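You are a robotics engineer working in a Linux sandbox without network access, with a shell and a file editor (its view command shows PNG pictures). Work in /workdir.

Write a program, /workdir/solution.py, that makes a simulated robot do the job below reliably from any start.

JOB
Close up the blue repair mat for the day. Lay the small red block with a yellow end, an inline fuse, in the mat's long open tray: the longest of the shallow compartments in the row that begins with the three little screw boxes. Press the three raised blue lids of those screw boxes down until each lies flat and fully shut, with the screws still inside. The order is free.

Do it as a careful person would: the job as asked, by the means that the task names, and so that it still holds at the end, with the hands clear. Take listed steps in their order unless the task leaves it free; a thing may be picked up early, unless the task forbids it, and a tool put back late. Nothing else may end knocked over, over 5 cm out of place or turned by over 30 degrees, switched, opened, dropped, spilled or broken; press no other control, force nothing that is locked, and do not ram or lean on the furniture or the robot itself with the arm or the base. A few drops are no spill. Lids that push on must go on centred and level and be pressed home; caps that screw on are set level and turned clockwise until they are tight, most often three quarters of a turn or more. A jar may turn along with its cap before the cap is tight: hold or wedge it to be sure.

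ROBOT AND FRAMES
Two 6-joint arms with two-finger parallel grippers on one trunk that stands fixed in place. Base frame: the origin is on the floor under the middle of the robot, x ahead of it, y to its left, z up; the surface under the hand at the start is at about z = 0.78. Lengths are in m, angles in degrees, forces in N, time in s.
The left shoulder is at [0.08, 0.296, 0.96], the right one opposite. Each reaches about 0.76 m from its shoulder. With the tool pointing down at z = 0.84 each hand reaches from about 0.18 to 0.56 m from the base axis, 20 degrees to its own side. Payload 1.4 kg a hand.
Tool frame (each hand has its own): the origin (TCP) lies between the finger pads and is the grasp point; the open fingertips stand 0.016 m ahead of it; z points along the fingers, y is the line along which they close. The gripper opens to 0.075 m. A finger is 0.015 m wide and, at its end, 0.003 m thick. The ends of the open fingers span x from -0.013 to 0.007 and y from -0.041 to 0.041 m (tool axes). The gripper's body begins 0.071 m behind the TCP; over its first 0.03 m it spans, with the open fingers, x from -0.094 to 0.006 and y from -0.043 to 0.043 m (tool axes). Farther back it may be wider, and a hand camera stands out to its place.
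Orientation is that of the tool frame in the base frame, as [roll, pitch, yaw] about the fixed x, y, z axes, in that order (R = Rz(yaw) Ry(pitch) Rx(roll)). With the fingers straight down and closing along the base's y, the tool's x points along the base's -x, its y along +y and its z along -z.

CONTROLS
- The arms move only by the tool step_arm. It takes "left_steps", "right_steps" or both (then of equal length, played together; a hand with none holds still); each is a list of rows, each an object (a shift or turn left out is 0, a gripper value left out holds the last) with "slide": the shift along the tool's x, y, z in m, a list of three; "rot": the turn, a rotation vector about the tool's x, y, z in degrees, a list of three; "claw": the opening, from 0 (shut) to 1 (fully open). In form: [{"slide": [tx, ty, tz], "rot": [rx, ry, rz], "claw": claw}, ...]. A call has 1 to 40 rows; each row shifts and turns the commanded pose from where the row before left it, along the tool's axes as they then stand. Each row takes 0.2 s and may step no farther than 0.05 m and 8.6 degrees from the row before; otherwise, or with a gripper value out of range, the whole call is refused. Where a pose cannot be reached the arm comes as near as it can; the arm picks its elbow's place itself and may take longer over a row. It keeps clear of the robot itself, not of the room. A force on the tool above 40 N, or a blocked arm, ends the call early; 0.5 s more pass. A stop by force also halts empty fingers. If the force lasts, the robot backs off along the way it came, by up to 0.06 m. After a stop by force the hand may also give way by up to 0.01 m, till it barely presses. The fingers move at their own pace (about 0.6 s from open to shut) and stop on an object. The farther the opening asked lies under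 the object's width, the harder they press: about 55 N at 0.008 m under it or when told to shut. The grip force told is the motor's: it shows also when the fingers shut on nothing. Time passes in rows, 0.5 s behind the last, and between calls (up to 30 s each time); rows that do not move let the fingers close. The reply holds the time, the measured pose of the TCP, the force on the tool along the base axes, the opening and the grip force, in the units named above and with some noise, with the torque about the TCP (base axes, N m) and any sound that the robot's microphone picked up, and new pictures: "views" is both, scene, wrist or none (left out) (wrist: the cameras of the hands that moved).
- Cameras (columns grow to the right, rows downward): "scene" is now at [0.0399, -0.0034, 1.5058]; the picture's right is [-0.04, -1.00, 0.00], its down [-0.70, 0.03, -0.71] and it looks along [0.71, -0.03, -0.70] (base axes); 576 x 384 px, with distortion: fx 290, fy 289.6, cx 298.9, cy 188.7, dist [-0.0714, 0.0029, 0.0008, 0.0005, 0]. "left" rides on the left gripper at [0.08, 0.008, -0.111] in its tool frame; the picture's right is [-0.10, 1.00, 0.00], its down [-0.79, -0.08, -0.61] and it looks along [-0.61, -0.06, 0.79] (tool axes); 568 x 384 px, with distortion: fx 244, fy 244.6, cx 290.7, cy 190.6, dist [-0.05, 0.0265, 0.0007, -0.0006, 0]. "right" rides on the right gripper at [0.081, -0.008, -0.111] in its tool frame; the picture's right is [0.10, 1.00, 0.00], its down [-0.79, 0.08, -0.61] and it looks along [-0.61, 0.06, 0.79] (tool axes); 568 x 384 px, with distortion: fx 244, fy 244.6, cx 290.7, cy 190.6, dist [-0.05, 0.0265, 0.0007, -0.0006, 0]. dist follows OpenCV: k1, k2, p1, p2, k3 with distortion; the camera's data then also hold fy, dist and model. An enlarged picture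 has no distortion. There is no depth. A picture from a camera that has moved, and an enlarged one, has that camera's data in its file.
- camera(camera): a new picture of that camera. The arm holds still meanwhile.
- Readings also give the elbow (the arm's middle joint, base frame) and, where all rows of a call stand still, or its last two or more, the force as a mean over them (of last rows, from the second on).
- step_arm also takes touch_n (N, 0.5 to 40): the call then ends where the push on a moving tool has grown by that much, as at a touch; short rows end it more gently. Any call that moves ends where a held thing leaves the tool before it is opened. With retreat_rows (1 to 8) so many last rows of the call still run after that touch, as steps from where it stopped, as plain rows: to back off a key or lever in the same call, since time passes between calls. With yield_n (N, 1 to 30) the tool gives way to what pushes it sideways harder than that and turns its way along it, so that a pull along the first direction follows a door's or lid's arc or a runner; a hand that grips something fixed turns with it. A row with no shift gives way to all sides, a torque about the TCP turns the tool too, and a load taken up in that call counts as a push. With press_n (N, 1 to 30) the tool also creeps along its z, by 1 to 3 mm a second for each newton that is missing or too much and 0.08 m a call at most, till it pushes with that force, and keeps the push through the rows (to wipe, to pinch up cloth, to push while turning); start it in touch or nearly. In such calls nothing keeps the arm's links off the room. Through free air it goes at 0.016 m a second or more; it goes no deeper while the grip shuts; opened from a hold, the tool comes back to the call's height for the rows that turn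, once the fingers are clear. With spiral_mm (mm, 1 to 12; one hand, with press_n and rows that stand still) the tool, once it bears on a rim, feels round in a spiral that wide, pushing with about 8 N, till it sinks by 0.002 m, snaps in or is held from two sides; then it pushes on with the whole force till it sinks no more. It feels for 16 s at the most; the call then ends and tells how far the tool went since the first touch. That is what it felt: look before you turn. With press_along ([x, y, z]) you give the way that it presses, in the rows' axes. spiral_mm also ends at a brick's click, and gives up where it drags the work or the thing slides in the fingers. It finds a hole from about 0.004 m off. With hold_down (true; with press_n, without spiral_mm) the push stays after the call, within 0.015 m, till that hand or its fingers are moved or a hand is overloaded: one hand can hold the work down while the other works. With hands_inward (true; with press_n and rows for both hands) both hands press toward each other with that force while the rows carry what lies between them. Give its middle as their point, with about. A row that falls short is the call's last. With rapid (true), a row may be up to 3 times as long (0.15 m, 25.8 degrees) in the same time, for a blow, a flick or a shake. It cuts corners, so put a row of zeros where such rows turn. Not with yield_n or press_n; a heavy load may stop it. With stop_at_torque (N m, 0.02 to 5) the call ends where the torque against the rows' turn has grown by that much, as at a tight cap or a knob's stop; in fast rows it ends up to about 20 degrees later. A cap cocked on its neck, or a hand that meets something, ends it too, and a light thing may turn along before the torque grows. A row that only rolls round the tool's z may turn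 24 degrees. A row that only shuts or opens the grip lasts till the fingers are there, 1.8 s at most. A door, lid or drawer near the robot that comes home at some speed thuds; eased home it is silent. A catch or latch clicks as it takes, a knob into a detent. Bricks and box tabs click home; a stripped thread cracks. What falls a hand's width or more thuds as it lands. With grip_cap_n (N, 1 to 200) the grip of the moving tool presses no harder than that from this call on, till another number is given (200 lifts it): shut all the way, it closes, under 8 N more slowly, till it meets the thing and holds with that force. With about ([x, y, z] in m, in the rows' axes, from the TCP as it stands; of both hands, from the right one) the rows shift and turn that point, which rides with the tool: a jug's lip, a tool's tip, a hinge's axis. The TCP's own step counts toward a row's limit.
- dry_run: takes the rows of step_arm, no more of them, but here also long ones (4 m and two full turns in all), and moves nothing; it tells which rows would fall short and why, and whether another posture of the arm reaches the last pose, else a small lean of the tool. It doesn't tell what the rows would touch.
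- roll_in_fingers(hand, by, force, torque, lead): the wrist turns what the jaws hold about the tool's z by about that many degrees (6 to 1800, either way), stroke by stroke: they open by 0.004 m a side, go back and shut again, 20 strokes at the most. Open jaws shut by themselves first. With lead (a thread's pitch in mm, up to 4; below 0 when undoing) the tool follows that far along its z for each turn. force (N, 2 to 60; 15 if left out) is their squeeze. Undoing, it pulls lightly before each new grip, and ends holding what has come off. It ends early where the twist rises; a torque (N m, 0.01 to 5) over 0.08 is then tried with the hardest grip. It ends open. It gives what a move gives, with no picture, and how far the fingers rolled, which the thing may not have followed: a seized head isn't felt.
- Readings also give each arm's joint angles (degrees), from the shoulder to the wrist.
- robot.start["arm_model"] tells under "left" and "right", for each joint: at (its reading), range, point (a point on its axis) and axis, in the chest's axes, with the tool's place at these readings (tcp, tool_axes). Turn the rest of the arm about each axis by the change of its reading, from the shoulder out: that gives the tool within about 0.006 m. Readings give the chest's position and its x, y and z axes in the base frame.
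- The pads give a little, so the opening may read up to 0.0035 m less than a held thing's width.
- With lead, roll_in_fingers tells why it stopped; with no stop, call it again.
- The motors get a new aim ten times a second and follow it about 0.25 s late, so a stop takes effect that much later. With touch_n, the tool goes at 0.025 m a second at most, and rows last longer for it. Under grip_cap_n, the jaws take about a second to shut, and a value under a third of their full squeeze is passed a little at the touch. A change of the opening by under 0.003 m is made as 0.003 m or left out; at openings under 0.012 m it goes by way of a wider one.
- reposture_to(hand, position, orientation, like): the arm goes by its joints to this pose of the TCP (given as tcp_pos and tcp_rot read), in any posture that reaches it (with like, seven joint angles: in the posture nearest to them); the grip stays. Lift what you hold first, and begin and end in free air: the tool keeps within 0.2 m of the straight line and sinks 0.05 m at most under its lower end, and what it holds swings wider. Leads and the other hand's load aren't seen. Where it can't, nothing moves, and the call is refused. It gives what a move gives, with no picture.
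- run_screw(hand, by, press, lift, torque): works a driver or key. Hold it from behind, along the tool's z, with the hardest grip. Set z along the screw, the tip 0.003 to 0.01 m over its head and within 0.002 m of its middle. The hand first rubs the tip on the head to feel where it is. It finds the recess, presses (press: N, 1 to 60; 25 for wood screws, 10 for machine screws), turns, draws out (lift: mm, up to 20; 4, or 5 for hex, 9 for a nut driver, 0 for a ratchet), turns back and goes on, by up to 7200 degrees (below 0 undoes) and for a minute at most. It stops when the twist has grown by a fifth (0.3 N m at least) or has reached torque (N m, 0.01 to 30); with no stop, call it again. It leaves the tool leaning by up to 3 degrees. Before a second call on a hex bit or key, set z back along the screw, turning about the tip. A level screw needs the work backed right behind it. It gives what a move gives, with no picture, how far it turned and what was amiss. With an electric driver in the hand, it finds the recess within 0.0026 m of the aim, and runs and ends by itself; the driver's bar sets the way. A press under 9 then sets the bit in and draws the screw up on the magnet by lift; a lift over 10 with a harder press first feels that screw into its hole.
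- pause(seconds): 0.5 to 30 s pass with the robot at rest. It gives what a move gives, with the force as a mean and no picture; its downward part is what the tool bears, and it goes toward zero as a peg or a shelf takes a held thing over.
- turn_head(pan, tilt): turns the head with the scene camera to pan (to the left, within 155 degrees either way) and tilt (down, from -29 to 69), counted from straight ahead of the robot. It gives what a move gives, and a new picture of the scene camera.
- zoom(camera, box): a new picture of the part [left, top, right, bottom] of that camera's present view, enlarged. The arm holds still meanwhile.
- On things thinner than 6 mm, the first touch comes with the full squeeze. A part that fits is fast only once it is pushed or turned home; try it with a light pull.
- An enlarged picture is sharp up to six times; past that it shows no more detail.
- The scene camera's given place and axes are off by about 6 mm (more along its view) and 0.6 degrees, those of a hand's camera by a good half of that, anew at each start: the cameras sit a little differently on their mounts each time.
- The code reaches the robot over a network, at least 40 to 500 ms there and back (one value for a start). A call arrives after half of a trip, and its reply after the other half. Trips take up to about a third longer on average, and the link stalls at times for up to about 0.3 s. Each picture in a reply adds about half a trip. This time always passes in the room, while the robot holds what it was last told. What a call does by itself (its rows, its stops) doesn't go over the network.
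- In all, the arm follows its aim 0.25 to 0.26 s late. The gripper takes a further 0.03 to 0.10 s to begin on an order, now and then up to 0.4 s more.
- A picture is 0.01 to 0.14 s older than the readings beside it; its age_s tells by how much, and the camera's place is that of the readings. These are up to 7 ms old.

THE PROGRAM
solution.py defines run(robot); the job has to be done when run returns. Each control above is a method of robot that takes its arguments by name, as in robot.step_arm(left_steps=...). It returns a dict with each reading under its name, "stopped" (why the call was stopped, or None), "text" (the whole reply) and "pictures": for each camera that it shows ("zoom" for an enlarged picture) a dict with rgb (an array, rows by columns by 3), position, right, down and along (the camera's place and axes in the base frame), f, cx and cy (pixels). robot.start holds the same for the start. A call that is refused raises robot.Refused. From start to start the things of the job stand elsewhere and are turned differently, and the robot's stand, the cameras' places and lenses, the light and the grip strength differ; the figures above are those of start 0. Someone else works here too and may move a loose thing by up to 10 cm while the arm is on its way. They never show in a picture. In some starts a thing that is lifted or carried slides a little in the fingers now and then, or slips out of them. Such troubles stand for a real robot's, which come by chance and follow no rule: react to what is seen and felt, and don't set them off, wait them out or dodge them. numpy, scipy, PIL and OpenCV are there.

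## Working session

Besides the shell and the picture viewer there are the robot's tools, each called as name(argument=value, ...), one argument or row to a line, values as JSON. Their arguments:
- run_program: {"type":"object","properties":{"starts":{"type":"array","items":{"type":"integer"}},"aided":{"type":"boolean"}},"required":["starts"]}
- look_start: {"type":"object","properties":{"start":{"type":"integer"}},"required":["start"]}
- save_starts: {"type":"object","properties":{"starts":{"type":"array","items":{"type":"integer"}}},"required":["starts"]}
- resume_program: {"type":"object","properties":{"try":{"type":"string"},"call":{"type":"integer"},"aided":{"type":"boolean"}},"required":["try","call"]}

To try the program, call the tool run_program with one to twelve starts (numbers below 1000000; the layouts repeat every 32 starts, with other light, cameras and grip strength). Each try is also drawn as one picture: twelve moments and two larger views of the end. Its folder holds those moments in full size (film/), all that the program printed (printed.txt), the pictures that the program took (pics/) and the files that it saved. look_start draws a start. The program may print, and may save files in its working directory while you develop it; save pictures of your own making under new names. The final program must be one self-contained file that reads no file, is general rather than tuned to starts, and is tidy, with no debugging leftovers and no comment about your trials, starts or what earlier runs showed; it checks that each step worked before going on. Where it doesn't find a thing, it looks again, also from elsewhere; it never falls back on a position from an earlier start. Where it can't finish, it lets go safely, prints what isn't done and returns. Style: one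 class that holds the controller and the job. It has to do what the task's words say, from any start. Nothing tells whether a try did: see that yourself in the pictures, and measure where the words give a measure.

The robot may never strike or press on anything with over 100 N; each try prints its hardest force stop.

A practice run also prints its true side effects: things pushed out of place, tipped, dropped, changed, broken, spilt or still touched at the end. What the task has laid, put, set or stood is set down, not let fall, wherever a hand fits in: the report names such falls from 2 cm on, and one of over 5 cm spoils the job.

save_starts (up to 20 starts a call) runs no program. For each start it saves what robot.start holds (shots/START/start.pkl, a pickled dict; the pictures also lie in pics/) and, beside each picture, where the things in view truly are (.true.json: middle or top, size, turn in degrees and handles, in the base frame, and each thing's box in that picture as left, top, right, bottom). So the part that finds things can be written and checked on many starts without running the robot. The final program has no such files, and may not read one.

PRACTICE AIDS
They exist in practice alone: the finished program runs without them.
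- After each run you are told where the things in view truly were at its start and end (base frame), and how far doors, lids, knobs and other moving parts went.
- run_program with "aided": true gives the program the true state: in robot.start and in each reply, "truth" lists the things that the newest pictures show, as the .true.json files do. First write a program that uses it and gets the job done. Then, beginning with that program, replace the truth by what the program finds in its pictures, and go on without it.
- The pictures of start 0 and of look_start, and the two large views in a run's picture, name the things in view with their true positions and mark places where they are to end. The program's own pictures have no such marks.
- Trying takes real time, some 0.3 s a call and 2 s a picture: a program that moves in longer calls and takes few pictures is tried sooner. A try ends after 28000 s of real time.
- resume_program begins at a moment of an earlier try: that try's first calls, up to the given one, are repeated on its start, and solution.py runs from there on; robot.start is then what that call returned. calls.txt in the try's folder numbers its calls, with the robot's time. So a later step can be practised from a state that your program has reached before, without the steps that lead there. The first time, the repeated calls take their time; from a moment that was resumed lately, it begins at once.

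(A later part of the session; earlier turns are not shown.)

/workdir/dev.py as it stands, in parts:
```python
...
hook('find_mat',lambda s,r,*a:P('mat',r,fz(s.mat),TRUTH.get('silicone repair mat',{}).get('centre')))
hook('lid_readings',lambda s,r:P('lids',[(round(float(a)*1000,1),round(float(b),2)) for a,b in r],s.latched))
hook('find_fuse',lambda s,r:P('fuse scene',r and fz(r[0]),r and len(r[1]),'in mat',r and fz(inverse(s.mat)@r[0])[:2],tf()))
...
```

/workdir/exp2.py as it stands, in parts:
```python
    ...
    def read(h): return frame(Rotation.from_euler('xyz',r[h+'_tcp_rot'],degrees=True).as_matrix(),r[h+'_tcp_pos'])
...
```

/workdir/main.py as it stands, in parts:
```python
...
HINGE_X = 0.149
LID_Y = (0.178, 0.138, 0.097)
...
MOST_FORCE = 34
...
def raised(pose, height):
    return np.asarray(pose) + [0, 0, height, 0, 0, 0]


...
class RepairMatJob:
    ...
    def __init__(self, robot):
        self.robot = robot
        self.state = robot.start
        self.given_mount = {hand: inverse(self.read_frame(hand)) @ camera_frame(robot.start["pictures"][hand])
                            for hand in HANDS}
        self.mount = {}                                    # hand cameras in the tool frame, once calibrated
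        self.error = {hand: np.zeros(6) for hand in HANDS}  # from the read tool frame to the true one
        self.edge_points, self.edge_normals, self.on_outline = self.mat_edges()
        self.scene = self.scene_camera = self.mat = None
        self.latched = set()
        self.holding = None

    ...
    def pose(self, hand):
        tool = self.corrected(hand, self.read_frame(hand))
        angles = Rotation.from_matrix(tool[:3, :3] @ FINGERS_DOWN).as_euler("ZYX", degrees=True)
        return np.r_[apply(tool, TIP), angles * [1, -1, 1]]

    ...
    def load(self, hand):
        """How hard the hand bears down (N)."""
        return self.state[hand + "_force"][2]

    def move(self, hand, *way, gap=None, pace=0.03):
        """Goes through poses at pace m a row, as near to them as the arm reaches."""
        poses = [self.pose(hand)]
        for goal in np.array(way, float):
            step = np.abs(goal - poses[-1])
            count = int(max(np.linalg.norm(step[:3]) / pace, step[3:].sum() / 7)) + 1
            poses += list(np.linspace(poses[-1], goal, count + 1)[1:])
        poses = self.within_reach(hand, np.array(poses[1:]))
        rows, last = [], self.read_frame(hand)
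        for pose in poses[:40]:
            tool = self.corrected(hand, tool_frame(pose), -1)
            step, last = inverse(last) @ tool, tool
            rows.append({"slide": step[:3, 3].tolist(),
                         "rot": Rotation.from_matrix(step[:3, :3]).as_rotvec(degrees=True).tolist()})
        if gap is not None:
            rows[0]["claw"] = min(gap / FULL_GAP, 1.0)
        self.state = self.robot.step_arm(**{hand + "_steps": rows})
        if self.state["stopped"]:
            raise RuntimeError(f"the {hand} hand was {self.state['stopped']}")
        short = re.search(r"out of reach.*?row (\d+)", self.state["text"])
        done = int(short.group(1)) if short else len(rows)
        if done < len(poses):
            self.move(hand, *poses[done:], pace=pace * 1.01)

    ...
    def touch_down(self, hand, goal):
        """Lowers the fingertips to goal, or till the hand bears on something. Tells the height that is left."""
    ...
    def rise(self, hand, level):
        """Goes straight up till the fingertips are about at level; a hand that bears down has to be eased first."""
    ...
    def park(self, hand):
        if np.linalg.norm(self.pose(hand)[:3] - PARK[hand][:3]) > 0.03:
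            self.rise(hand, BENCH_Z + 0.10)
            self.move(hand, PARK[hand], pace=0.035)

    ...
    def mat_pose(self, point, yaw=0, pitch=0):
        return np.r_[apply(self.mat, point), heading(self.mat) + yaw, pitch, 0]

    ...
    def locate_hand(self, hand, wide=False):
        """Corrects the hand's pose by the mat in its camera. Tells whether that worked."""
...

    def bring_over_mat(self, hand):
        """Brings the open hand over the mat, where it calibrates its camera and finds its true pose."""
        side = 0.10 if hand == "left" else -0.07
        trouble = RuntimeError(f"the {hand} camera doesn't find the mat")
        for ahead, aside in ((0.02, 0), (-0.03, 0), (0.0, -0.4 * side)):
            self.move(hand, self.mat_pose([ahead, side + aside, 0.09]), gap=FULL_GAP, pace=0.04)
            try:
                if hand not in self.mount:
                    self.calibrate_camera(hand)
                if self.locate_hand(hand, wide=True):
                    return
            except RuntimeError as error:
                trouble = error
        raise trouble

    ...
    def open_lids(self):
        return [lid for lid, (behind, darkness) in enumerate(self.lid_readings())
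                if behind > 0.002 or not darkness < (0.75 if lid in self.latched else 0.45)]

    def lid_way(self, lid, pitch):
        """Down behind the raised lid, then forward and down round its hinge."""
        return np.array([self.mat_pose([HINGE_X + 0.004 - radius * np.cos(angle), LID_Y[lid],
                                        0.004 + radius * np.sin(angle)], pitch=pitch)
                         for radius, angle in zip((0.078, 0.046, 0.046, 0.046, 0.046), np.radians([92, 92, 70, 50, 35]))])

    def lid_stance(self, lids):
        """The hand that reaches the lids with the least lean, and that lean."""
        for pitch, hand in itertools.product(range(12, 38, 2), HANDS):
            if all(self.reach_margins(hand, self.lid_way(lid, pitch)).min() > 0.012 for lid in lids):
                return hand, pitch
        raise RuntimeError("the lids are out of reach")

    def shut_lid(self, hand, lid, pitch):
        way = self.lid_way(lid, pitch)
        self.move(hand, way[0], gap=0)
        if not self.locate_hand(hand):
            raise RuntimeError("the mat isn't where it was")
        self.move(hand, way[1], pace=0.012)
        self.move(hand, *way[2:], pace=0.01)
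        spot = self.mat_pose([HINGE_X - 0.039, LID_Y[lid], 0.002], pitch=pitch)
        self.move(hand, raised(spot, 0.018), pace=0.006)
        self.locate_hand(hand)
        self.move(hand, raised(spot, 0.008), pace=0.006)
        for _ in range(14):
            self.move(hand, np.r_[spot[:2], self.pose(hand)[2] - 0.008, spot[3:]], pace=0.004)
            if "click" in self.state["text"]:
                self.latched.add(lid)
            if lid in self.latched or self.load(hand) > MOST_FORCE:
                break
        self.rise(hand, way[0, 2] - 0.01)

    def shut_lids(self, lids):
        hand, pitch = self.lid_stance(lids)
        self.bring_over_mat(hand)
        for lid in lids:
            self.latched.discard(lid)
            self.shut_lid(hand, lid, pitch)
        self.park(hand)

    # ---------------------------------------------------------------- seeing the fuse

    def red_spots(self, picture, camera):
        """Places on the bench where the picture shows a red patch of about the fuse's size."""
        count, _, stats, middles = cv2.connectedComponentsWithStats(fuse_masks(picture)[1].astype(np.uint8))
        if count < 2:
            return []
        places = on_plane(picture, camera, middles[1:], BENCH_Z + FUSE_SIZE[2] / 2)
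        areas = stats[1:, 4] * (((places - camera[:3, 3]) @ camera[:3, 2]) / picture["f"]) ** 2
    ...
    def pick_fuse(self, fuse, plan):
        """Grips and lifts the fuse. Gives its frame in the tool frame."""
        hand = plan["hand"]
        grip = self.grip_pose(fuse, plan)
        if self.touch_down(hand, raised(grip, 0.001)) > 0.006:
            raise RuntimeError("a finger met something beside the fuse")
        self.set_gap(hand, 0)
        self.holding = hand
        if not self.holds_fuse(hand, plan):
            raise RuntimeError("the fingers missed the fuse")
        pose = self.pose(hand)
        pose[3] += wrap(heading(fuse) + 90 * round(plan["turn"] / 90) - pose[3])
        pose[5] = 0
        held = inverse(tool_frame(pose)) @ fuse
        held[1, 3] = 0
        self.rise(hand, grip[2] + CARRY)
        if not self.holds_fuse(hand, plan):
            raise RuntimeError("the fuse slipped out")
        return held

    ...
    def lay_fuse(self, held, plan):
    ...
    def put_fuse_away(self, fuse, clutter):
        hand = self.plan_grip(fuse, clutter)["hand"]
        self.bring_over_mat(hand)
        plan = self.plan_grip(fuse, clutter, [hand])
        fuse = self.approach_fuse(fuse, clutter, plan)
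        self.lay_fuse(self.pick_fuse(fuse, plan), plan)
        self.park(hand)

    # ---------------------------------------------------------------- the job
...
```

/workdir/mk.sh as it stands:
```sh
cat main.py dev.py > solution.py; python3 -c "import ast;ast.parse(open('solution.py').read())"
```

View /workdir/v/a.png

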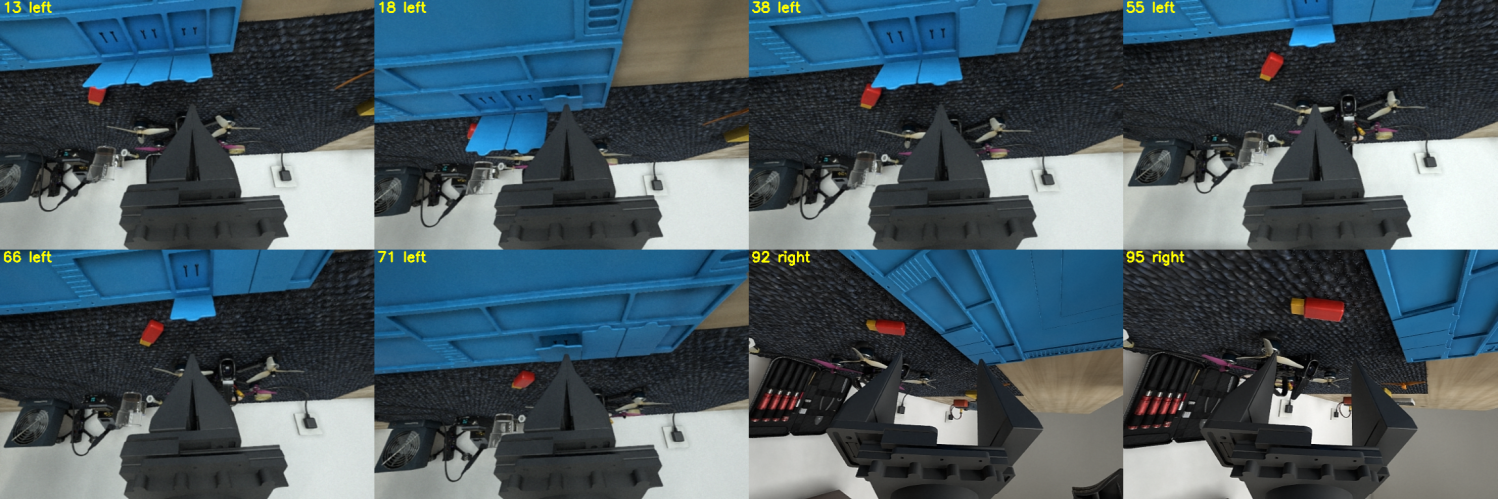

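```bash
cd /workdir && python3 - <<'E'
s=open('main.py').read()
s=s.replace('''    def move(self, hand, *way, gap=None, pace=0.03):
        """Goes through poses at pace m a row, as near to them as the arm reaches."""''','''    def move(self, hand, *way, gap=None, pace=0.03):
        """Goes through poses at pace m a row, as near to them as the arm reaches. Counts the clicks it hears."""''')
s=s.replace('''        if self.state["stopped"]:
            raise RuntimeError(f"the {hand} hand was {self.state['stopped']}")
''','''        clicked = "click" in self.state["text"]
        self.clicks += clicked
        if self.state["stopped"] and clicked:   # the jolt of a lid that snaps shut
            return
        if self.state["stopped"]:
            raise RuntimeError(f"the {hand} hand was {self.state['stopped']}")
''')
s=s.replace("        self.latched = set()\n","        self.clicks = 0\n        self.pressed_home = set()\n")
s=s.replace('''if behind > 0.002 or not darkness < (0.75 if lid in self.latched else 0.45)]''','''if lid not in self.pressed_home or behind > 0.002 or not darkness < 0.65]''')
a=s.index("    def shut_lid("); b=s.index("    # ---------------------------------------------------------------- seeing the fuse")
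s=s[:a]+'''    def shut_lid(self, hand, lid, pitch):
        """Folds a lid down with the shut fingers, then presses near its free edge, ever harder, till it clicks."""
        way = self.lid_way(lid, pitch)
        spot = self.mat_pose([HINGE_X - 0.039, LID_Y[lid], 0.002], pitch=pitch)
        clicks = self.clicks
        self.move(hand, raised(spot, 0.075), gap=0)
        self.check_hand(hand)
        self.move(hand, way[0], pace=0.02)
        self.move(hand, way[1], pace=0.012)
        self.move(hand, *way[2:], pace=0.01)
        self.move(hand, raised(spot, 0.018), pace=0.006)
        self.check_hand(hand)
        self.move(hand, raised(spot, 0.008), pace=0.006)
        for _ in range(20):
            if self.clicks > clicks or self.load(hand) > MOST_FORCE:
                if np.linalg.norm(self.pose(hand)[:3] - spot[:3]) < 0.012:
                    self.pressed_home.add(lid)
                break
            self.move(hand, np.r_[spot[:2], self.pose(hand)[2] - 0.008, spot[3:]], pace=0.004)
        self.rise(hand, spot[2] + 0.075)

    def shut_lids(self, lids):
        hand, pitch = self.lid_stance(lids)
        self.bring_over_mat(hand)
        for lid in lids:
            self.shut_lid(hand, lid, pitch)

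'''+s[b:]
s=s.replace('''    def bring_over_mat(self, hand):''','''    def check_hand(self, hand):
        if not (self.locate_hand(hand) or self.locate_hand(hand, wide=True)):
            raise RuntimeError("the mat isn't where it was")

    def bring_over_mat(self, hand):''')
s=s.replace('''            if not self.locate_hand(hand):
                raise RuntimeError("the mat isn't where it was")
            held =''','''            self.check_hand(hand)
            held =''')
s=s.replace('''        self.lay_fuse(self.pick_fuse(fuse, plan), plan)
        self.park(hand)
''','''        self.lay_fuse(self.pick_fuse(fuse, plan), plan)
''')
s=s.replace('''        if self.touch_down(hand, raised(grip, 0.001)) > 0.006:
''','''        self.touch_down(hand, raised(grip, 0.001))
        if self.pose(hand)[2] > fuse[2, 3] + 0.003:
''')
open('main.py','w').write(s)
d=open('dev.py').read()
d=d.replace("s.latched","s.pressed_home")
open('dev.py','w').write(d)
E
sh mk.sh
```

```text
(no output)
```

run_program(
  starts=[33,35,37,39,41,44,47,51,57,59],
  aided=true,
)

```text
start 33: the program ran to its end; ended at 136 s after 116 calls; force stops 0; side effects: none; picture: runs/009_start33/film.png
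truly, at the start (base frame, m): inline fuse middle [0.536, -0.221, 0.786], turned 102.0 degrees; long mat tray top [0.447, -0.139, 0.783], turned -90.0 degrees; first screw box lid middle [0.474, 0.128, 0.815], turned to 70.0 degrees (shut 0.0, open 150.0); second screw box lid middle [0.474, 0.088, 0.815], turned to 70.0 degrees (shut 0.0, open 150.0); third screw box lid middle [0.474, 0.047, 0.815], turned to 70.0 degrees (shut 0.0, open 150.0); clockwise spare propeller middle [0.522, 0.369, 0.784], turned -40.0 degrees; silicone repair mat middle [0.335, -0.05, 0.784], turned -90.0 degrees; propeller nut middle [0.651, 0.188, 0.818], turned -90.0 degrees; anticlockwise propeller middle [0.648, 0.2, 0.812], turned -90.0 degrees; front right motor middle [0.651, 0.188, 0.799], turned to -0.0 degrees (shut 0.0, open 360.0); propeller tray middle [0.527, -0.45, 0.789], turned -90.0 degrees; spare nut middle [0.597, 0.476, 0.786], turned -90.0 degrees; spare nut middle [0.613, 0.462, 0.786], turned -67.0 degrees; propeller nut middle [0.654, 0.009, 0.818], turned -90.0 degrees; clockwise propeller middle [0.661, 0.018, 0.812], turned -90.0 degrees; front left motor middle [0.654, 0.009, 0.799], turned to -0.0 degrees (shut 0.0, open 360.0)
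truly, at the end (base frame, m): inline fuse middle [0.446, -0.144, 0.789], turned 91.0 degrees; long mat tray top [0.447, -0.139, 0.783], turned -90.0 degrees; first screw box lid middle [0.457, 0.128, 0.79], turned to -0.0 degrees (shut 0.0, open 150.0); second screw box lid middle [0.457, 0.088, 0.79], turned to -0.0 degrees (shut 0.0, open 150.0); third screw box lid middle [0.457, 0.047, 0.79], turned to -0.0 degrees (shut 0.0, open 150.0); clockwise spare propeller middle [0.522, 0.369, 0.784], turned -40.0 degrees; propeller tray middle [0.527, -0.45, 0.789], turned -90.0 degrees; nut tray middle [0.617, 0.5, 0.789], turned -90.0 degrees; propeller nut middle [0.651, 0.188, 0.818], turned -90.0 degrees; anticlockwise propeller middle [0.648, 0.2, 0.812], turned -90.0 degrees; front right motor middle [0.651, 0.188, 0.799], turned to -0.0 degrees (shut 0.0, open 360.0)
truly, parts that move: first screw box lid turns from 0 (shut) to 150 (open) degrees: 70 at the start, -0 to 70 on the way, -0 at the end; second screw box lid turns from 0 (shut) to 150 (open) degrees: 70 at the start, -0 to 70 on the way, -0 at the end; third screw box lid turns from 0 (shut) to 150 (open) degrees: 70 at the start, -0 to 70 on the way, -0 at the end; front right motor turns from 0 (shut) to 360 (open) degrees: -0 at the start, -0 to -0 on the way, -0 at the end; front left motor turns from 0 (shut) to 360 (open) degrees: -0 at the start, -0 to -0 on the way, -0 at the end; battery connector turns from 0 (shut) to 82 (open) degrees: 67.1 at the start, 67.1 to 67.1 on the way, 67.1 at the end; rear left motor turns from 0 (shut) to 360 (open) degrees: -0 at the start, -0 to -0 on the way, -0 at the end; temperature dial turns from 0 (shut) to 270 (open) degrees: 0 at the start, 0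 to 0 on the way, 0 at the end
Done: the lids are shut and the fuse lies in the tray.

start 35: the program ran to its end; ended at 171 s after 133 calls; force stops 0; side effects: none; picture: runs/009_start35/film.png
truly, at the start (base frame, m): inline fuse middle [0.571, -0.211, 0.786], turned 90.0 degrees; long mat tray top [0.447, -0.139, 0.783], turned -90.0 degrees; first screw box lid middle [0.474, 0.128, 0.815], turned to 70.0 degrees (shut 0.0, open 150.0); second screw box lid middle [0.474, 0.088, 0.815], turned to 70.0 degrees (shut 0.0, open 150.0); third screw box lid middle [0.474, 0.047, 0.815], turned to 70.0 degrees (shut 0.0, open 150.0); silicone repair mat middle [0.335, -0.05, 0.784], turned -90.0 degrees; propeller tray middle [0.527, -0.45, 0.789], turned -90.0 degrees; clockwise spare propeller middle [0.522, 0.369, 0.784], turned -40.0 degrees; propeller nut middle [0.651, 0.188, 0.818], turned -90.0 degrees; anticlockwise propeller middle [0.648, 0.2, 0.812], turned -90.0 degrees; front right motor middle [0.651, 0.188, 0.799], turned to -0.0 degrees (shut 0.0, open 360.0); propeller nut middle [0.654, 0.009, 0.818], turned -90.0 degrees; clockwise propeller middle [0.661, 0.018, 0.812], turned -90.0 degrees; front left motor middle [0.654, 0.009, 0.799], turned to -0.0 degrees (shut 0.0, open 360.0); battery connector middle [0.73, 0.136, 0.832], turned to 67.1 degrees (shut 0.0, open 82.0); racing drone middle [0.718, 0.099, 0.824], turned -90.0 degrees
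truly, at the end (base frame, m): inline fuse middle [0.446, -0.138, 0.789], turned 89.0 degrees; long mat tray top [0.447, -0.139, 0.783], turned -90.0 degrees; first screw box lid middle [0.457, 0.128, 0.79], turned to -0.0 degrees (shut 0.0, open 150.0); second screw box lid middle [0.457, 0.088, 0.79], turned to -0.0 degrees (shut 0.0, open 150.0); third screw box lid middle [0.457, 0.047, 0.79], turned to -0.0 degrees (shut 0.0, open 150.0); clockwise spare propeller middle [0.522, 0.369, 0.784], turned -40.0 degrees; propeller tray middle [0.527, -0.45, 0.789], turned -90.0 degrees; nut tray middle [0.617, 0.5, 0.789], turned -90.0 degrees; propeller nut middle [0.651, 0.188, 0.818], turned -90.0 degrees; anticlockwise propeller middle [0.648, 0.2, 0.812], turned -90.0 degrees; front right motor middle [0.651, 0.188, 0.799], turned to -0.0 degrees (shut 0.0, open 360.0); silicone repair mat middle [0.335, -0.05, 0.784], turned -90.0 degrees
truly, parts that move: first screw box lid turns from 0 (shut) to 150 (open) degrees: 70 at the start, -0 to 70 on the way, -0 at the end; second screw box lid turns from 0 (shut) to 150 (open) degrees: 70 at the start, -0 to 70 on the way, -0 at the end; third screw box lid turns from 0 (shut) to 150 (open) degrees: 70 at the start, -0 to 70 on the way, -0 at the end; front right motor turns from 0 (shut) to 360 (open) degrees: -0 at the start, -0 to -0 on the way, -0 at the end; front left motor turns from 0 (shut) to 360 (open) degrees: -0 at the start, -0 to -0 on the way, -0 at the end; battery connector turns from 0 (shut) to 82 (open) degrees: 67.1 at the start, 67.1 to 67.1 on the way, 67.1 at the end; rear left motor turns from 0 (shut) to 360 (open) degrees: -0 at the start, -0 to -0 on the way, -0 at the end; temperature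 dial turns from 0 (shut) to 270 (open) degrees: 0 at the start, 0 to 0 on the way, 0 at the end
Looking again: the fuse has moved
Done: the lids are shut and the fuse lies in the tray.

start 37: the program ran to its end; ended at 331 s after 217 calls; force stops 2, the hardest at 40 N; side effects: none; picture: runs/009_start37/film.png
truly, at the start (base frame, m): inline fuse middle [0.602, -0.09, 0.786], turned 80.0 degrees; long mat tray top [0.447, -0.139, 0.783], turned -90.0 degrees; first screw box lid middle [0.474, 0.128, 0.815], turned to 70.0 degrees (shut 0.0, open 150.0); second screw box lid middle [0.474, 0.088, 0.815], turned to 70.0 degrees (shut 0.0, open 150.0); third screw box lid middle [0.474, 0.047, 0.815], turned to 70.0 degrees (shut 0.0, open 150.0); silicone repair mat middle [0.335, -0.05, 0.784], turned -90.0 degrees; propeller nut middle [0.654, 0.009, 0.818], turned -90.0 degrees; clockwise spare propeller middle [0.522, 0.369, 0.784], turned -40.0 degrees; clockwise propeller middle [0.661, 0.018, 0.812], turned -90.0 degrees; front left motor middle [0.654, 0.009, 0.799], turned to -0.0 degrees (shut 0.0, open 360.0); anticlockwise propeller middle [0.648, 0.2, 0.812], turned -90.0 degrees; front right motor middle [0.651, 0.188, 0.799], turned to -0.0 degrees (shut 0.0, open 360.0); propeller tray middle [0.527, -0.45, 0.789], turned -90.0 degrees
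truly, at the end (base frame, m): inline fuse middle [0.446, -0.141, 0.789], turned 92.0 degrees; long mat tray top [0.447, -0.139, 0.783], turned -90.0 degrees; first screw box lid middle [0.457, 0.128, 0.79], turned to -0.0 degrees (shut 0.0, open 150.0); second screw box lid middle [0.457, 0.088, 0.79], turned to -0.0 degrees (shut 0.0, open 150.0); third screw box lid middle [0.457, 0.047, 0.79], turned to -0.0 degrees (shut 0.0, open 150.0); clockwise spare propeller middle [0.522, 0.369, 0.784], turned -40.0 degrees; propeller tray middle [0.527, -0.45, 0.789], turned -90.0 degrees; nut tray middle [0.617, 0.5, 0.789], turned -90.0 degrees; propeller nut middle [0.651, 0.188, 0.818], turned -90.0 degrees; anticlockwise propeller middle [0.648, 0.2, 0.812], turned -90.0 degrees
truly, parts that move: first screw box lid turns from 0 (shut) to 150 (open) degrees: 70 at the start, -0 to 70 on the way, -0 at the end; second screw box lid turns from 0 (shut) to 150 (open) degrees: 70 at the start, -0 to 70 on the way, -0 at the end; third screw box lid turns from 0 (shut) to 150 (open) degrees: 70 at the start, -0 to 70 on the way, -0 at the end; front left motor turns from 0 (shut) to 360 (open) degrees: -0 at the start, -0 to -0 on the way, -0 at the end; front right motor turns from 0 (shut) to 360 (open) degrees: -0 at the start, -0 to -0 on the way, -0 at the end; rear left motor turns from 0 (shut) to 360 (open) degrees: -0 at the start, -0 to -0 on the way, -0 at the end; battery connector turns from 0 (shut) to 82 (open) degrees: 67.1 at the start, 67.1 to 67.1 on the way, 67.1 at the end
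Looking again: the fuse has moved
Looking again: the right hand was stopped in row 1 (right hand): the force on the tool passed its limit at 40 N (the readings are from after the stop); the commanded pose is now the measured one
Looking again: the hand's camera doesn't find the fuse
Looking again: the hand's camera doesn't find the fuse
Looking again: the hand's camera doesn't find the fuse
Done: the lids are shut and the fuse lies in the tray.

start 39: the program ran to its end; ended at 134 s after 121 calls; force stops 0; side effects: none; picture: runs/009_start39/film.png
truly, at the start (base frame, m): inline fuse middle [0.58, -0.236, 0.786], turned -2.0 degrees; long mat tray top [0.447, -0.189, 0.783], turned -90.0 degrees; first screw box lid middle [0.474, 0.078, 0.815], turned to 70.0 degrees (shut 0.0, open 150.0); second screw box lid middle [0.474, 0.038, 0.815], turned to 70.0 degrees (shut 0.0, open 150.0); third screw box lid middle [0.474, -0.003, 0.815], turned to 70.0 degrees (shut 0.0, open 150.0); propeller tray middle [0.527, -0.5, 0.789], turned -90.0 degrees; silicone repair mat middle [0.335, -0.1, 0.784], turned -90.0 degrees; clockwise spare propeller middle [0.522, 0.319, 0.784], turned -40.0 degrees; anticlockwise propeller middle [0.648, 0.15, 0.812], turned -90.0 degrees; front right motor middle [0.651, 0.138, 0.799], turned to -0.0 degrees (shut 0.0, open 360.0); throttle stick middle [0.591, -0.818, 0.84], turned to -0.0 degrees (shut 0.0, open 48.0); propeller nut middle [0.654, -0.041, 0.818], turned -90.0 degrees; clockwise propeller middle [0.661, -0.032, 0.812], turned -90.0 degrees; radio transmitter middle [0.599, -0.86, 0.8], turned -90.0 degrees; front left motor middle [0.654, -0.041, 0.799], turned to -0.0 degrees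 (shut 0.0, open 360.0); radio power key middle [0.599, -0.86, 0.82], slid to -0.0 (shut 0.0, open 0.002)
truly, at the end (base frame, m): inline fuse middle [0.445, -0.19, 0.789], turned 89.0 degrees; long mat tray top [0.447, -0.189, 0.783], turned -90.0 degrees; first screw box lid middle [0.457, 0.078, 0.79], turned to -0.0 degrees (shut 0.0, open 150.0); second screw box lid middle [0.457, 0.038, 0.79], turned to -0.0 degrees (shut 0.0, open 150.0); third screw box lid middle [0.457, -0.003, 0.79], turned to -0.0 degrees (shut 0.0, open 150.0); clockwise spare propeller middle [0.522, 0.319, 0.784], turned -40.0 degrees; propeller tray middle [0.527, -0.5, 0.789], turned -90.0 degrees; nut tray middle [0.617, 0.45, 0.789], turned -90.0 degrees; silicone repair mat middle [0.335, -0.1, 0.784], turned -90.0 degrees
truly, parts that move: first screw box lid turns from 0 (shut) to 150 (open) degrees: 70 at the start, -0 to 70 on the way, -0 at the end; second screw box lid turns from 0 (shut) to 150 (open) degrees: 70 at the start, -0 to 70 on the way, -0 at the end; third screw box lid turns from 0 (shut) to 150 (open) degrees: 70 at the start, -0 to 70 on the way, -0 at the end; front right motor turns from 0 (shut) to 360 (open) degrees: -0 at the start, -0 to -0 on the way, -0 at the end; throttle stick turns from 0 (shut) to 48 (open) degrees: -0 at the start, -0 to -0 on the way, -0 at the end; front left motor turns from 0 (shut) to 360 (open) degrees: -0 at the start, -0 to -0 on the way, -0 at the end; radio power key slides from 0 (shut) to 2 (open) mm: -0 at the start, -0 to -0 on the way, -0 at the end; rear left motor turns from 0 (shut) to 360 (open) degrees: -0 at the start, -0 to -0 on the way, -0 at the end
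Done: the lids are shut and the fuse lies in the tray.

start 41: the program ran to its end; ended at 180 s after 128 calls; force stops 0; side effects: none; picture: runs/009_start41/film.png
truly, at the start (base frame, m): inline fuse middle [0.582, -0.275, 0.786], turned 76.0 degrees; long mat tray top [0.497, -0.139, 0.783], turned -90.0 degrees; first screw box lid middle [0.524, 0.128, 0.815], turned to 70.0 degrees (shut 0.0, open 150.0); second screw box lid middle [0.524, 0.088, 0.815], turned to 70.0 degrees (shut 0.0, open 150.0); third screw box lid middle [0.524, 0.047, 0.815], turned to 70.0 degrees (shut 0.0, open 150.0); silicone repair mat middle [0.385, -0.05, 0.784], turned -90.0 degrees; propeller tray middle [0.577, -0.45, 0.789], turned -90.0 degrees; clockwise spare propeller middle [0.572, 0.369, 0.784], turned -40.0 degrees; throttle stick middle [0.641, -0.768, 0.84], turned to -0.0 degrees (shut 0.0, open 48.0); anticlockwise propeller middle [0.698, 0.2, 0.812], turned -90.0 degrees; front right motor middle [0.701, 0.188, 0.799], turned to -0.0 degrees (shut 0.0, open 360.0); propeller nut middle [0.704, 0.009, 0.818], turned -90.0 degrees; clockwise propeller middle [0.711, 0.018, 0.812], turned -90.0 degrees; front left motor middle [0.704, 0.009, 0.799], turned to -0.0 degrees (shut 0.0, open 360.0)
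truly, at the end (base frame, m): inline fuse middle [0.495, -0.139, 0.789], turned 90.0 degrees; long mat tray top [0.497, -0.139, 0.783], turned -90.0 degrees; first screw box lid middle [0.507, 0.128, 0.79], turned to -0.0 degrees (shut 0.0, open 150.0); second screw box lid middle [0.507, 0.088, 0.79], turned to -0.0 degrees (shut 0.0, open 150.0); third screw box lid middle [0.507, 0.047, 0.79], turned to -0.0 degrees (shut 0.0, open 150.0); clockwise spare propeller middle [0.572, 0.369, 0.784], turned -40.0 degrees; propeller tray middle [0.577, -0.45, 0.789], turned -90.0 degrees; nut tray middle [0.667, 0.5, 0.789], turned -90.0 degrees
truly, parts that move: first screw box lid turns from 0 (shut) to 150 (open) degrees: 70 at the start, -0 to 70 on the way, -0 at the end; second screw box lid turns from 0 (shut) to 150 (open) degrees: 70 at the start, -0 to 70 on the way, -0 at the end; third screw box lid turns from 0 (shut) to 150 (open) degrees: 70 at the start, -0 to 70 on the way, -0 at the end; throttle stick turns from 0 (shut) to 48 (open) degrees: -0 at the start, -0 to -0 on the way, -0 at the end; front right motor turns from 0 (shut) to 360 (open) degrees: -0 at the start, -0 to -0 on the way, -0 at the end; front left motor turns from 0 (shut) to 360 (open) degrees: -0 at the start, -0 to -0 on the way, -0 at the end; battery connector turns from 0 (shut) to 82 (open) degrees: 67.1 at the start, 67.1 to 67.1 on the way, 67.1 at the end; temperature dial turns from 0 (shut) to 270 (open) degrees: 0 at the start, 0 to 0 on the way, 0 at the end
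Done: the lids are shut and the fuse lies in the tray.

start 44: the program ran to its end; ended at 150 s after 112 calls; force stops 1, the hardest at 40 N; side effects: none; picture: runs/009_start44/film.png
truly, at the start (base frame, m): inline fuse middle [0.531, -0.011, 0.786], turned -48.0 degrees; long mat tray top [0.447, -0.089, 0.783], turned -90.0 degrees; first screw box lid middle [0.474, 0.179, 0.815], turned to 70.0 degrees (shut 0.0, open 150.0); second screw box lid middle [0.474, 0.139, 0.815], turned to 70.0 degrees (shut 0.0, open 150.0); third screw box lid middle [0.474, 0.097, 0.815], turned to 70.0 degrees (shut 0.0, open 150.0); silicone repair mat middle [0.335, 0.0, 0.784], turned -90.0 degrees; propeller tray middle [0.527, -0.4, 0.789], turned -90.0 degrees; clockwise spare propeller middle [0.521, 0.419, 0.784], turned -40.0 degrees; propeller nut middle [0.651, 0.238, 0.818], turned -90.0 degrees; anticlockwise propeller middle [0.648, 0.25, 0.812], turned -90.0 degrees; front right motor middle [0.651, 0.238, 0.799], turned to -0.0 degrees (shut 0.0, open 360.0); propeller nut middle [0.654, 0.059, 0.818], turned -90.0 degrees; clockwise propeller middle [0.661, 0.068, 0.812], turned -90.0 degrees; front left motor middle [0.654, 0.059, 0.799], turned to -0.0 degrees (shut 0.0, open 360.0); battery connector middle [0.73, 0.186, 0.832], turned to 67.1 degrees (shut 0.0, open 82.0); racing drone middle [0.718, 0.149, 0.824], turned -90.0 degrees
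truly, at the end (base frame, m): inline fuse middle [0.445, -0.093, 0.789], turned -93.0 degrees; long mat tray top [0.447, -0.089, 0.783], turned -90.0 degrees; first screw box lid middle [0.457, 0.178, 0.79], turned to -0.0 degrees (shut 0.0, open 150.0); second screw box lid middle [0.457, 0.138, 0.79], turned to -0.0 degrees (shut 0.0, open 150.0); third screw box lid middle [0.457, 0.097, 0.79], turned to -0.0 degrees (shut 0.0, open 150.0); clockwise spare propeller middle [0.521, 0.419, 0.784], turned -40.0 degrees; propeller tray middle [0.527, -0.4, 0.789], turned -90.0 degrees; nut tray middle [0.617, 0.55, 0.789], turned -90.0 degrees; anticlockwise propeller middle [0.648, 0.25, 0.812], turned -90.0 degrees; front right motor middle [0.651, 0.238, 0.799], turned to -0.0 degrees (shut 0.0, open 360.0); silicone repair mat middle [0.335, 0.0, 0.784], turned -90.0 degrees; throttle stick middle [0.591, -0.718, 0.84], turned to -0.0 degrees (shut 0.0, open 48.0)
truly, parts that move: first screw box lid turns from 0 (shut) to 150 (open) degrees: 70 at the start, -0 to 70 on the way, -0 at the end; second screw box lid turns from 0 (shut) to 150 (open) degrees: 70 at the start, -0 to 70 on the way, -0 at the end; third screw box lid turns from 0 (shut) to 150 (open) degrees: 70 at the start, -0 to 70 on the way, -0 at the end; front right motor turns from 0 (shut) to 360 (open) degrees: -0 at the start, -0 to -0 on the way, -0 at the end; front left motor turns from 0 (shut) to 360 (open) degrees: -0 at the start, -0 to -0 on the way, -0 at the end; battery connector turns from 0 (shut) to 82 (open) degrees: 67.1 at the start, 67.1 to 67.1 on the way, 67.1 at the end; throttle stick turns from 0 (shut) to 48 (open) degrees: -0 at the start, -0 to -0 on the way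, -0 at the end; rear left motor turns from 0 (shut) to 360 (open) degrees: -0 at the start, -0 to -0 on the way, -0 at the end
Done: the lids are shut and the fuse lies in the tray.

start 47: the program ran to its end; ended at 156 s after 119 calls; force stops 0; side effects: none; picture: runs/009_start47/film.png
truly, at the start (base frame, m): inline fuse middle [0.552, -0.079, 0.786], turned 136.0 degrees; long mat tray top [0.447, -0.089, 0.783], turned -90.0 degrees; first screw box lid middle [0.474, 0.178, 0.815], turned to 70.0 degrees (shut 0.0, open 150.0); second screw box lid middle [0.474, 0.138, 0.815], turned to 70.0 degrees (shut 0.0, open 150.0); third screw box lid middle [0.474, 0.097, 0.815], turned to 70.0 degrees (shut 0.0, open 150.0); silicone repair mat middle [0.335, 0.0, 0.784], turned -90.0 degrees; propeller tray middle [0.527, -0.4, 0.789], turned -90.0 degrees; clockwise spare propeller middle [0.522, 0.419, 0.784], turned -40.0 degrees; propeller nut middle [0.651, 0.238, 0.818], turned -90.0 degrees; anticlockwise propeller middle [0.648, 0.25, 0.812], turned -90.0 degrees; front right motor middle [0.651, 0.238, 0.799], turned to -0.0 degrees (shut 0.0, open 360.0); propeller nut middle [0.654, 0.059, 0.818], turned -90.0 degrees; clockwise propeller middle [0.661, 0.068, 0.812], turned -90.0 degrees; front left motor middle [0.654, 0.059, 0.799], turned to -0.0 degrees (shut 0.0, open 360.0); battery connector middle [0.73, 0.186, 0.832], turned to 67.1 degrees (shut 0.0, open 82.0); racing drone middle [0.718, 0.149, 0.824], turned -90.0 degrees
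truly, at the end (base frame, m): inline fuse middle [0.449, -0.092, 0.789], turned 91.0 degrees; long mat tray top [0.447, -0.089, 0.783], turned -90.0 degrees; first screw box lid middle [0.457, 0.178, 0.79], turned to -0.0 degrees (shut 0.0, open 150.0); second screw box lid middle [0.457, 0.138, 0.79], turned to -0.0 degrees (shut 0.0, open 150.0); third screw box lid middle [0.457, 0.097, 0.79], turned to -0.0 degrees (shut 0.0, open 150.0); clockwise spare propeller middle [0.522, 0.419, 0.784], turned -40.0 degrees; propeller tray middle [0.527, -0.4, 0.789], turned -90.0 degrees; nut tray middle [0.617, 0.55, 0.789], turned -90.0 degrees; propeller nut middle [0.651, 0.238, 0.818], turned -90.0 degrees; anticlockwise propeller middle [0.648, 0.25, 0.812], turned -90.0 degrees; front right motor middle [0.651, 0.238, 0.799], turned to -0.0 degrees (shut 0.0, open 360.0); silicone repair mat middle [0.335, 0.0, 0.784], turned -90.0 degrees; throttle stick middle [0.591, -0.718, 0.84], turned to -0.0 degrees (shut 0.0, open 48.0)
truly, parts that move: first screw box lid turns from 0 (shut) to 150 (open) degrees: 70 at the start, -0 to 70 on the way, -0 at the end; second screw box lid turns from 0 (shut) to 150 (open) degrees: 70 at the start, -0 to 70 on the way, -0 at the end; third screw box lid turns from 0 (shut) to 150 (open) degrees: 70 at the start, -0 to 70 on the way, -0 at the end; front right motor turns from 0 (shut) to 360 (open) degrees: -0 at the start, -0 to -0 on the way, -0 at the end; front left motor turns from 0 (shut) to 360 (open) degrees: -0 at the start, -0 to -0 on the way, -0 at the end; battery connector turns from 0 (shut) to 82 (open) degrees: 67.1 at the start, 67.1 to 67.1 on the way, 67.1 at the end; throttle stick turns from 0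 (shut) to 48 (open) degrees: -0 at the start, -0 to -0 on the way, -0 at the end; arming switch turns from 0 (shut) to 40 (open) degrees: -0 at the start, -0 to -0 on the way, -0 at the end
Done: the lids are shut and the fuse lies in the tray.

start 51: the program ran to its end; ended at 181 s after 134 calls; force stops 0; side effects: none; picture: runs/009_start51/film.png
truly, at the start (base frame, m): inline fuse middle [0.634, -0.201, 0.786], turned 134.0 degrees; long mat tray top [0.447, -0.189, 0.783], turned -90.0 degrees; first screw box lid middle [0.474, 0.078, 0.815], turned to 70.0 degrees (shut 0.0, open 150.0); second screw box lid middle [0.474, 0.038, 0.815], turned to 70.0 degrees (shut 0.0, open 150.0); third screw box lid middle [0.474, -0.003, 0.815], turned to 70.0 degrees (shut 0.0, open 150.0); propeller tray middle [0.527, -0.5, 0.789], turned -90.0 degrees; clockwise spare propeller middle [0.522, 0.319, 0.784], turned -40.0 degrees; silicone repair mat middle [0.335, -0.1, 0.784], turned -90.0 degrees; propeller nut middle [0.651, 0.138, 0.818], turned -90.0 degrees; anticlockwise propeller middle [0.648, 0.15, 0.812], turned -90.0 degrees; front right motor middle [0.651, 0.138, 0.799], turned to -0.0 degrees (shut 0.0, open 360.0); spare nut middle [0.597, 0.426, 0.786], turned -90.0 degrees; propeller nut middle [0.654, -0.041, 0.818], turned -90.0 degrees; clockwise propeller middle [0.661, -0.032, 0.812], turned -90.0 degrees; front left motor middle [0.654, -0.041, 0.799], turned to -0.0 degrees (shut 0.0, open 360.0); battery connector middle [0.73, 0.086, 0.832], turned to 67.1 degrees (shut 0.0, open 82.0)
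truly, at the end (base frame, m): inline fuse middle [0.447, -0.191, 0.789], turned 91.0 degrees; long mat tray top [0.447, -0.189, 0.783], turned -90.0 degrees; first screw box lid middle [0.457, 0.078, 0.79], turned to -0.0 degrees (shut 0.0, open 150.0); second screw box lid middle [0.457, 0.038, 0.79], turned to -0.0 degrees (shut 0.0, open 150.0); third screw box lid middle [0.457, -0.003, 0.79], turned to -0.0 degrees (shut 0.0, open 150.0); clockwise spare propeller middle [0.522, 0.319, 0.784], turned -40.0 degrees; propeller tray middle [0.527, -0.5, 0.789], turned -90.0 degrees; nut tray middle [0.617, 0.45, 0.789], turned -90.0 degrees; silicone repair mat middle [0.335, -0.1, 0.784], turned -90.0 degrees; pack checker middle [0.647, 0.6, 0.795], turned -90.0 degrees
truly, parts that move: first screw box lid turns from 0 (shut) to 150 (open) degrees: 70 at the start, -0 to 70 on the way, -0 at the end; second screw box lid turns from 0 (shut) to 150 (open) degrees: 70 at the start, -0 to 70 on the way, -0 at the end; third screw box lid turns from 0 (shut) to 150 (open) degrees: 70 at the start, -0 to 70 on the way, -0 at the end; front right motor turns from 0 (shut) to 360 (open) degrees: -0 at the start, -0 to -0 on the way, -0 at the end; front left motor turns from 0 (shut) to 360 (open) degrees: -0 at the start, -0 to -0 on the way, -0 at the end; battery connector turns from 0 (shut) to 82 (open) degrees: 67.1 at the start, 67.1 to 67.1 on the way, 67.1 at the end; throttle stick turns from 0 (shut) to 48 (open) degrees: -0 at the start, -0 to -0 on the way, -0 at the end; arming switch turns from 0 (shut) to 40 (open) degrees: -0 at the start, -0 to -0 on the way, -0 at the end
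Looking again: the fuse has moved
Done: the lids are shut and the fuse lies in the tray.

start 57: the program ran to its end; ended at 132 s after 121 calls; force stops 0; side effects: none; picture: runs/009_start57/film.png
truly, at the start (base frame, m): inline fuse middle [0.56, -0.017, 0.786], turned -74.0 degrees; long mat tray top [0.447, -0.139, 0.783], turned -90.0 degrees; first screw box lid middle [0.474, 0.128, 0.815], turned to 70.0 degrees (shut 0.0, open 150.0); second screw box lid middle [0.474, 0.088, 0.815], turned to 70.0 degrees (shut 0.0, open 150.0); third screw box lid middle [0.474, 0.047, 0.815], turned to 70.0 degrees (shut 0.0, open 150.0); silicone repair mat middle [0.335, -0.05, 0.784], turned -90.0 degrees; clockwise spare propeller middle [0.522, 0.369, 0.784], turned -40.0 degrees; anticlockwise propeller middle [0.648, 0.2, 0.812], turned -90.0 degrees; front right motor middle [0.651, 0.188, 0.799], turned to -0.0 degrees (shut 0.0, open 360.0); clockwise propeller middle [0.661, 0.018, 0.812], turned -90.0 degrees; front left motor middle [0.654, 0.009, 0.799], turned to -0.0 degrees (shut 0.0, open 360.0)
truly, at the end (base frame, m): inline fuse middle [0.447, -0.139, 0.789], turned -89.0 degrees; long mat tray top [0.447, -0.139, 0.783], turned -90.0 degrees; first screw box lid middle [0.457, 0.128, 0.79], turned to -0.0 degrees (shut 0.0, open 150.0); second screw box lid middle [0.457, 0.088, 0.79], turned to -0.0 degrees (shut 0.0, open 150.0); third screw box lid middle [0.457, 0.047, 0.79], turned to -0.0 degrees (shut 0.0, open 150.0); clockwise spare propeller middle [0.522, 0.369, 0.784], turned -40.0 degrees; propeller tray middle [0.527, -0.45, 0.789], turned -90.0 degrees; nut tray middle [0.617, 0.5, 0.789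], turned -90.0 degrees; propeller nut middle [0.651, 0.188, 0.818], turned -90.0 degrees; anticlockwise propeller middle [0.648, 0.2, 0.812], turned -90.0 degrees; front right motor middle [0.651, 0.188, 0.799], turned to -0.0 degrees (shut 0.0, open 360.0)
truly, parts that move: first screw box lid turns from 0 (shut) to 150 (open) degrees: 70 at the start, -0 to 70 on the way, -0 at the end; second screw box lid turns from 0 (shut) to 150 (open) degrees: 70 at the start, -0 to 70 on the way, -0 at the end; third screw box lid turns from 0 (shut) to 150 (open) degrees: 70 at the start, -0 to 70 on the way, -0 at the end; front right motor turns from 0 (shut) to 360 (open) degrees: -0 at the start, -0 to -0 on the way, -0 at the end; front left motor turns from 0 (shut) to 360 (open) degrees: -0 at the start, -0 to -0 on the way, -0 at the end; rear left motor turns from 0 (shut) to 360 (open) degrees: -0 at the start, -0 to -0 on the way, -0 at the end
Done: the lids are shut and the fuse lies in the tray.

start 59: the program ran to its end; ended at 240 s after 160 calls; force stops 11, the hardest at 40 N; side effects: none; picture: runs/009_start59/film.png
truly, at the start (base frame, m): inline fuse middle [0.639, -0.034, 0.786], turned -123.0 degrees; long mat tray top [0.447, -0.089, 0.783], turned -90.0 degrees; first screw box lid middle [0.474, 0.178, 0.815], turned to 70.0 degrees (shut 0.0, open 150.0); second screw box lid middle [0.474, 0.138, 0.815], turned to 70.0 degrees (shut 0.0, open 150.0); third screw box lid middle [0.474, 0.097, 0.815], turned to 70.0 degrees (shut 0.0, open 150.0); silicone repair mat middle [0.335, 0.0, 0.784], turned -90.0 degrees; clockwise spare propeller middle [0.522, 0.419, 0.784], turned -40.0 degrees; propeller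 nut middle [0.651, 0.238, 0.818], turned -90.0 degrees; anticlockwise propeller middle [0.648, 0.25, 0.812], turned -90.0 degrees; front right motor middle [0.651, 0.238, 0.799], turned to -0.0 degrees (shut 0.0, open 360.0); propeller nut middle [0.654, 0.059, 0.818], turned -90.0 degrees; clockwise propeller middle [0.661, 0.068, 0.812], turned -90.0 degrees; front left motor middle [0.654, 0.059, 0.799], turned to -0.0 degrees (shut 0.0, open 360.0); propeller tray middle [0.527, -0.4, 0.789], turned -90.0 degrees; racing drone middle [0.718, 0.149, 0.824], turned -90.0 degrees; spare nut middle [0.597, 0.526, 0.786], turned -90.0 degrees
truly, at the end (base frame, m): inline fuse middle [0.629, -0.029, 0.786], turned -138.0 degrees; long mat tray top [0.447, -0.089, 0.783], turned -90.0 degrees; first screw box lid middle [0.457, 0.178, 0.79], turned to -0.0 degrees (shut 0.0, open 150.0); second screw box lid middle [0.457, 0.138, 0.79], turned to -0.0 degrees (shut 0.0, open 150.0); third screw box lid middle [0.457, 0.097, 0.79], turned to -0.0 degrees (shut 0.0, open 150.0); front left motor middle [0.654, 0.059, 0.799], turned to -0.0 degrees (shut 0.0, open 360.0); clockwise propeller middle [0.661, 0.068, 0.812], turned -90.0 degrees; anticlockwise propeller middle [0.798, 0.058, 0.812], turned -90.0 degrees; rear left motor middle [0.788, 0.062, 0.799], turned to -0.0 degrees (shut 0.0, open 360.0); racing drone middle [0.718, 0.149, 0.824], turned -90.0 degrees; drinking glass middle [0.855, -0.138, 0.832], turned -90.0 degrees; front right motor middle [0.651, 0.238, 0.799], turned to -0.0 degrees (shut 0.0, open 360.0); anticlockwise propeller middle [0.648, 0.25, 0.812], turned -90.0 degrees; propeller nut middle [0.651, 0.238, 0.818], turned -90.0 degrees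; solder offcut middle [0.912, 0.025, 0.781], turned -90.0 degrees; silicone repair mat middle [0.335, 0.0, 0.784], turned -90.0 degrees
truly, parts that move: first screw box lid turns from 0 (shut) to 150 (open) degrees: 70 at the start, -0 to 70 on the way, -0 at the end; second screw box lid turns from 0 (shut) to 150 (open) degrees: 70 at the start, -0 to 70 on the way, -0 at the end; third screw box lid turns from 0 (shut) to 150 (open) degrees: 70 at the start, -0 to 70 on the way, -0 at the end; front right motor turns from 0 (shut) to 360 (open) degrees: -0 at the start, -0 to -0 on the way, -0 at the end; front left motor turns from 0 (shut) to 360 (open) degrees: -0 at the start, -0 to -0 on the way, -0 at the end; rear left motor turns from 0 (shut) to 360 (open) degrees: -0 at the start, -0 to -0 on the way, -0 at the end; battery connector turns from 0 (shut) to 82 (open) degrees: 67.1 at the start, 67.1 to 67.1 on the way, 67.1 at the end
Looking again: the hand's camera doesn't find the fuse
Looking again: the right hand was stopped in row 2 (right hand): the force on the tool passed its limit at 40 N (the readings are from after the stop); the commanded pose is now the measured one
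Looking again: the right hand was stopped in row 3 (right hand): the force on the tool passed its limit at 40 N (the readings are from after the stop); the commanded pose is now the measured one
Looking again: the right hand was stopped in row 3 (right hand): the force on the tool passed its limit at 40 N (the readings are from after the stop); the commanded pose is now the measured one
Looking again: the right hand was stopped in row 4 (right hand): the force on the tool passed its limit at 40 N (the readings are from after the stop); the commanded pose is now the measured one
Looking again: the right hand was stopped in row 2 (right hand): the force on the tool passed its limit at 40 N (the readings are from after the stop); the commanded pose is now the measured one
Looking again: the right hand was stopped in row 3 (right hand): the force on the tool passed its limit at 40 N (the readings are from after the stop); the commanded pose is now the measured one
Looking again: the right hand was stopped in row 2 (right hand): the force on the tool passed its limit at 40 N (the readings are from after the stop); the commanded pose is now the measured one
Looking again: the right hand was stopped in row 4 (right hand): the force on the tool passed its limit at 40 N (the readings are from after the stop); the commanded pose is now the measured one
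Looking again: the right hand was stopped in row 3 (right hand): the force on the tool passed its limit at 40 N (the readings are from after the stop); the commanded pose is now the measured one
Looking again: the right hand was stopped in row 2 (right hand): the force on the tool passed its limit at 40 N (the readings are from after the stop); the commanded pose is now the measured one
Looking again: the hand's camera doesn't find the fuse
Looking again: the hand's camera doesn't find the fuse
Not done: the fuse isn't in the tray
```

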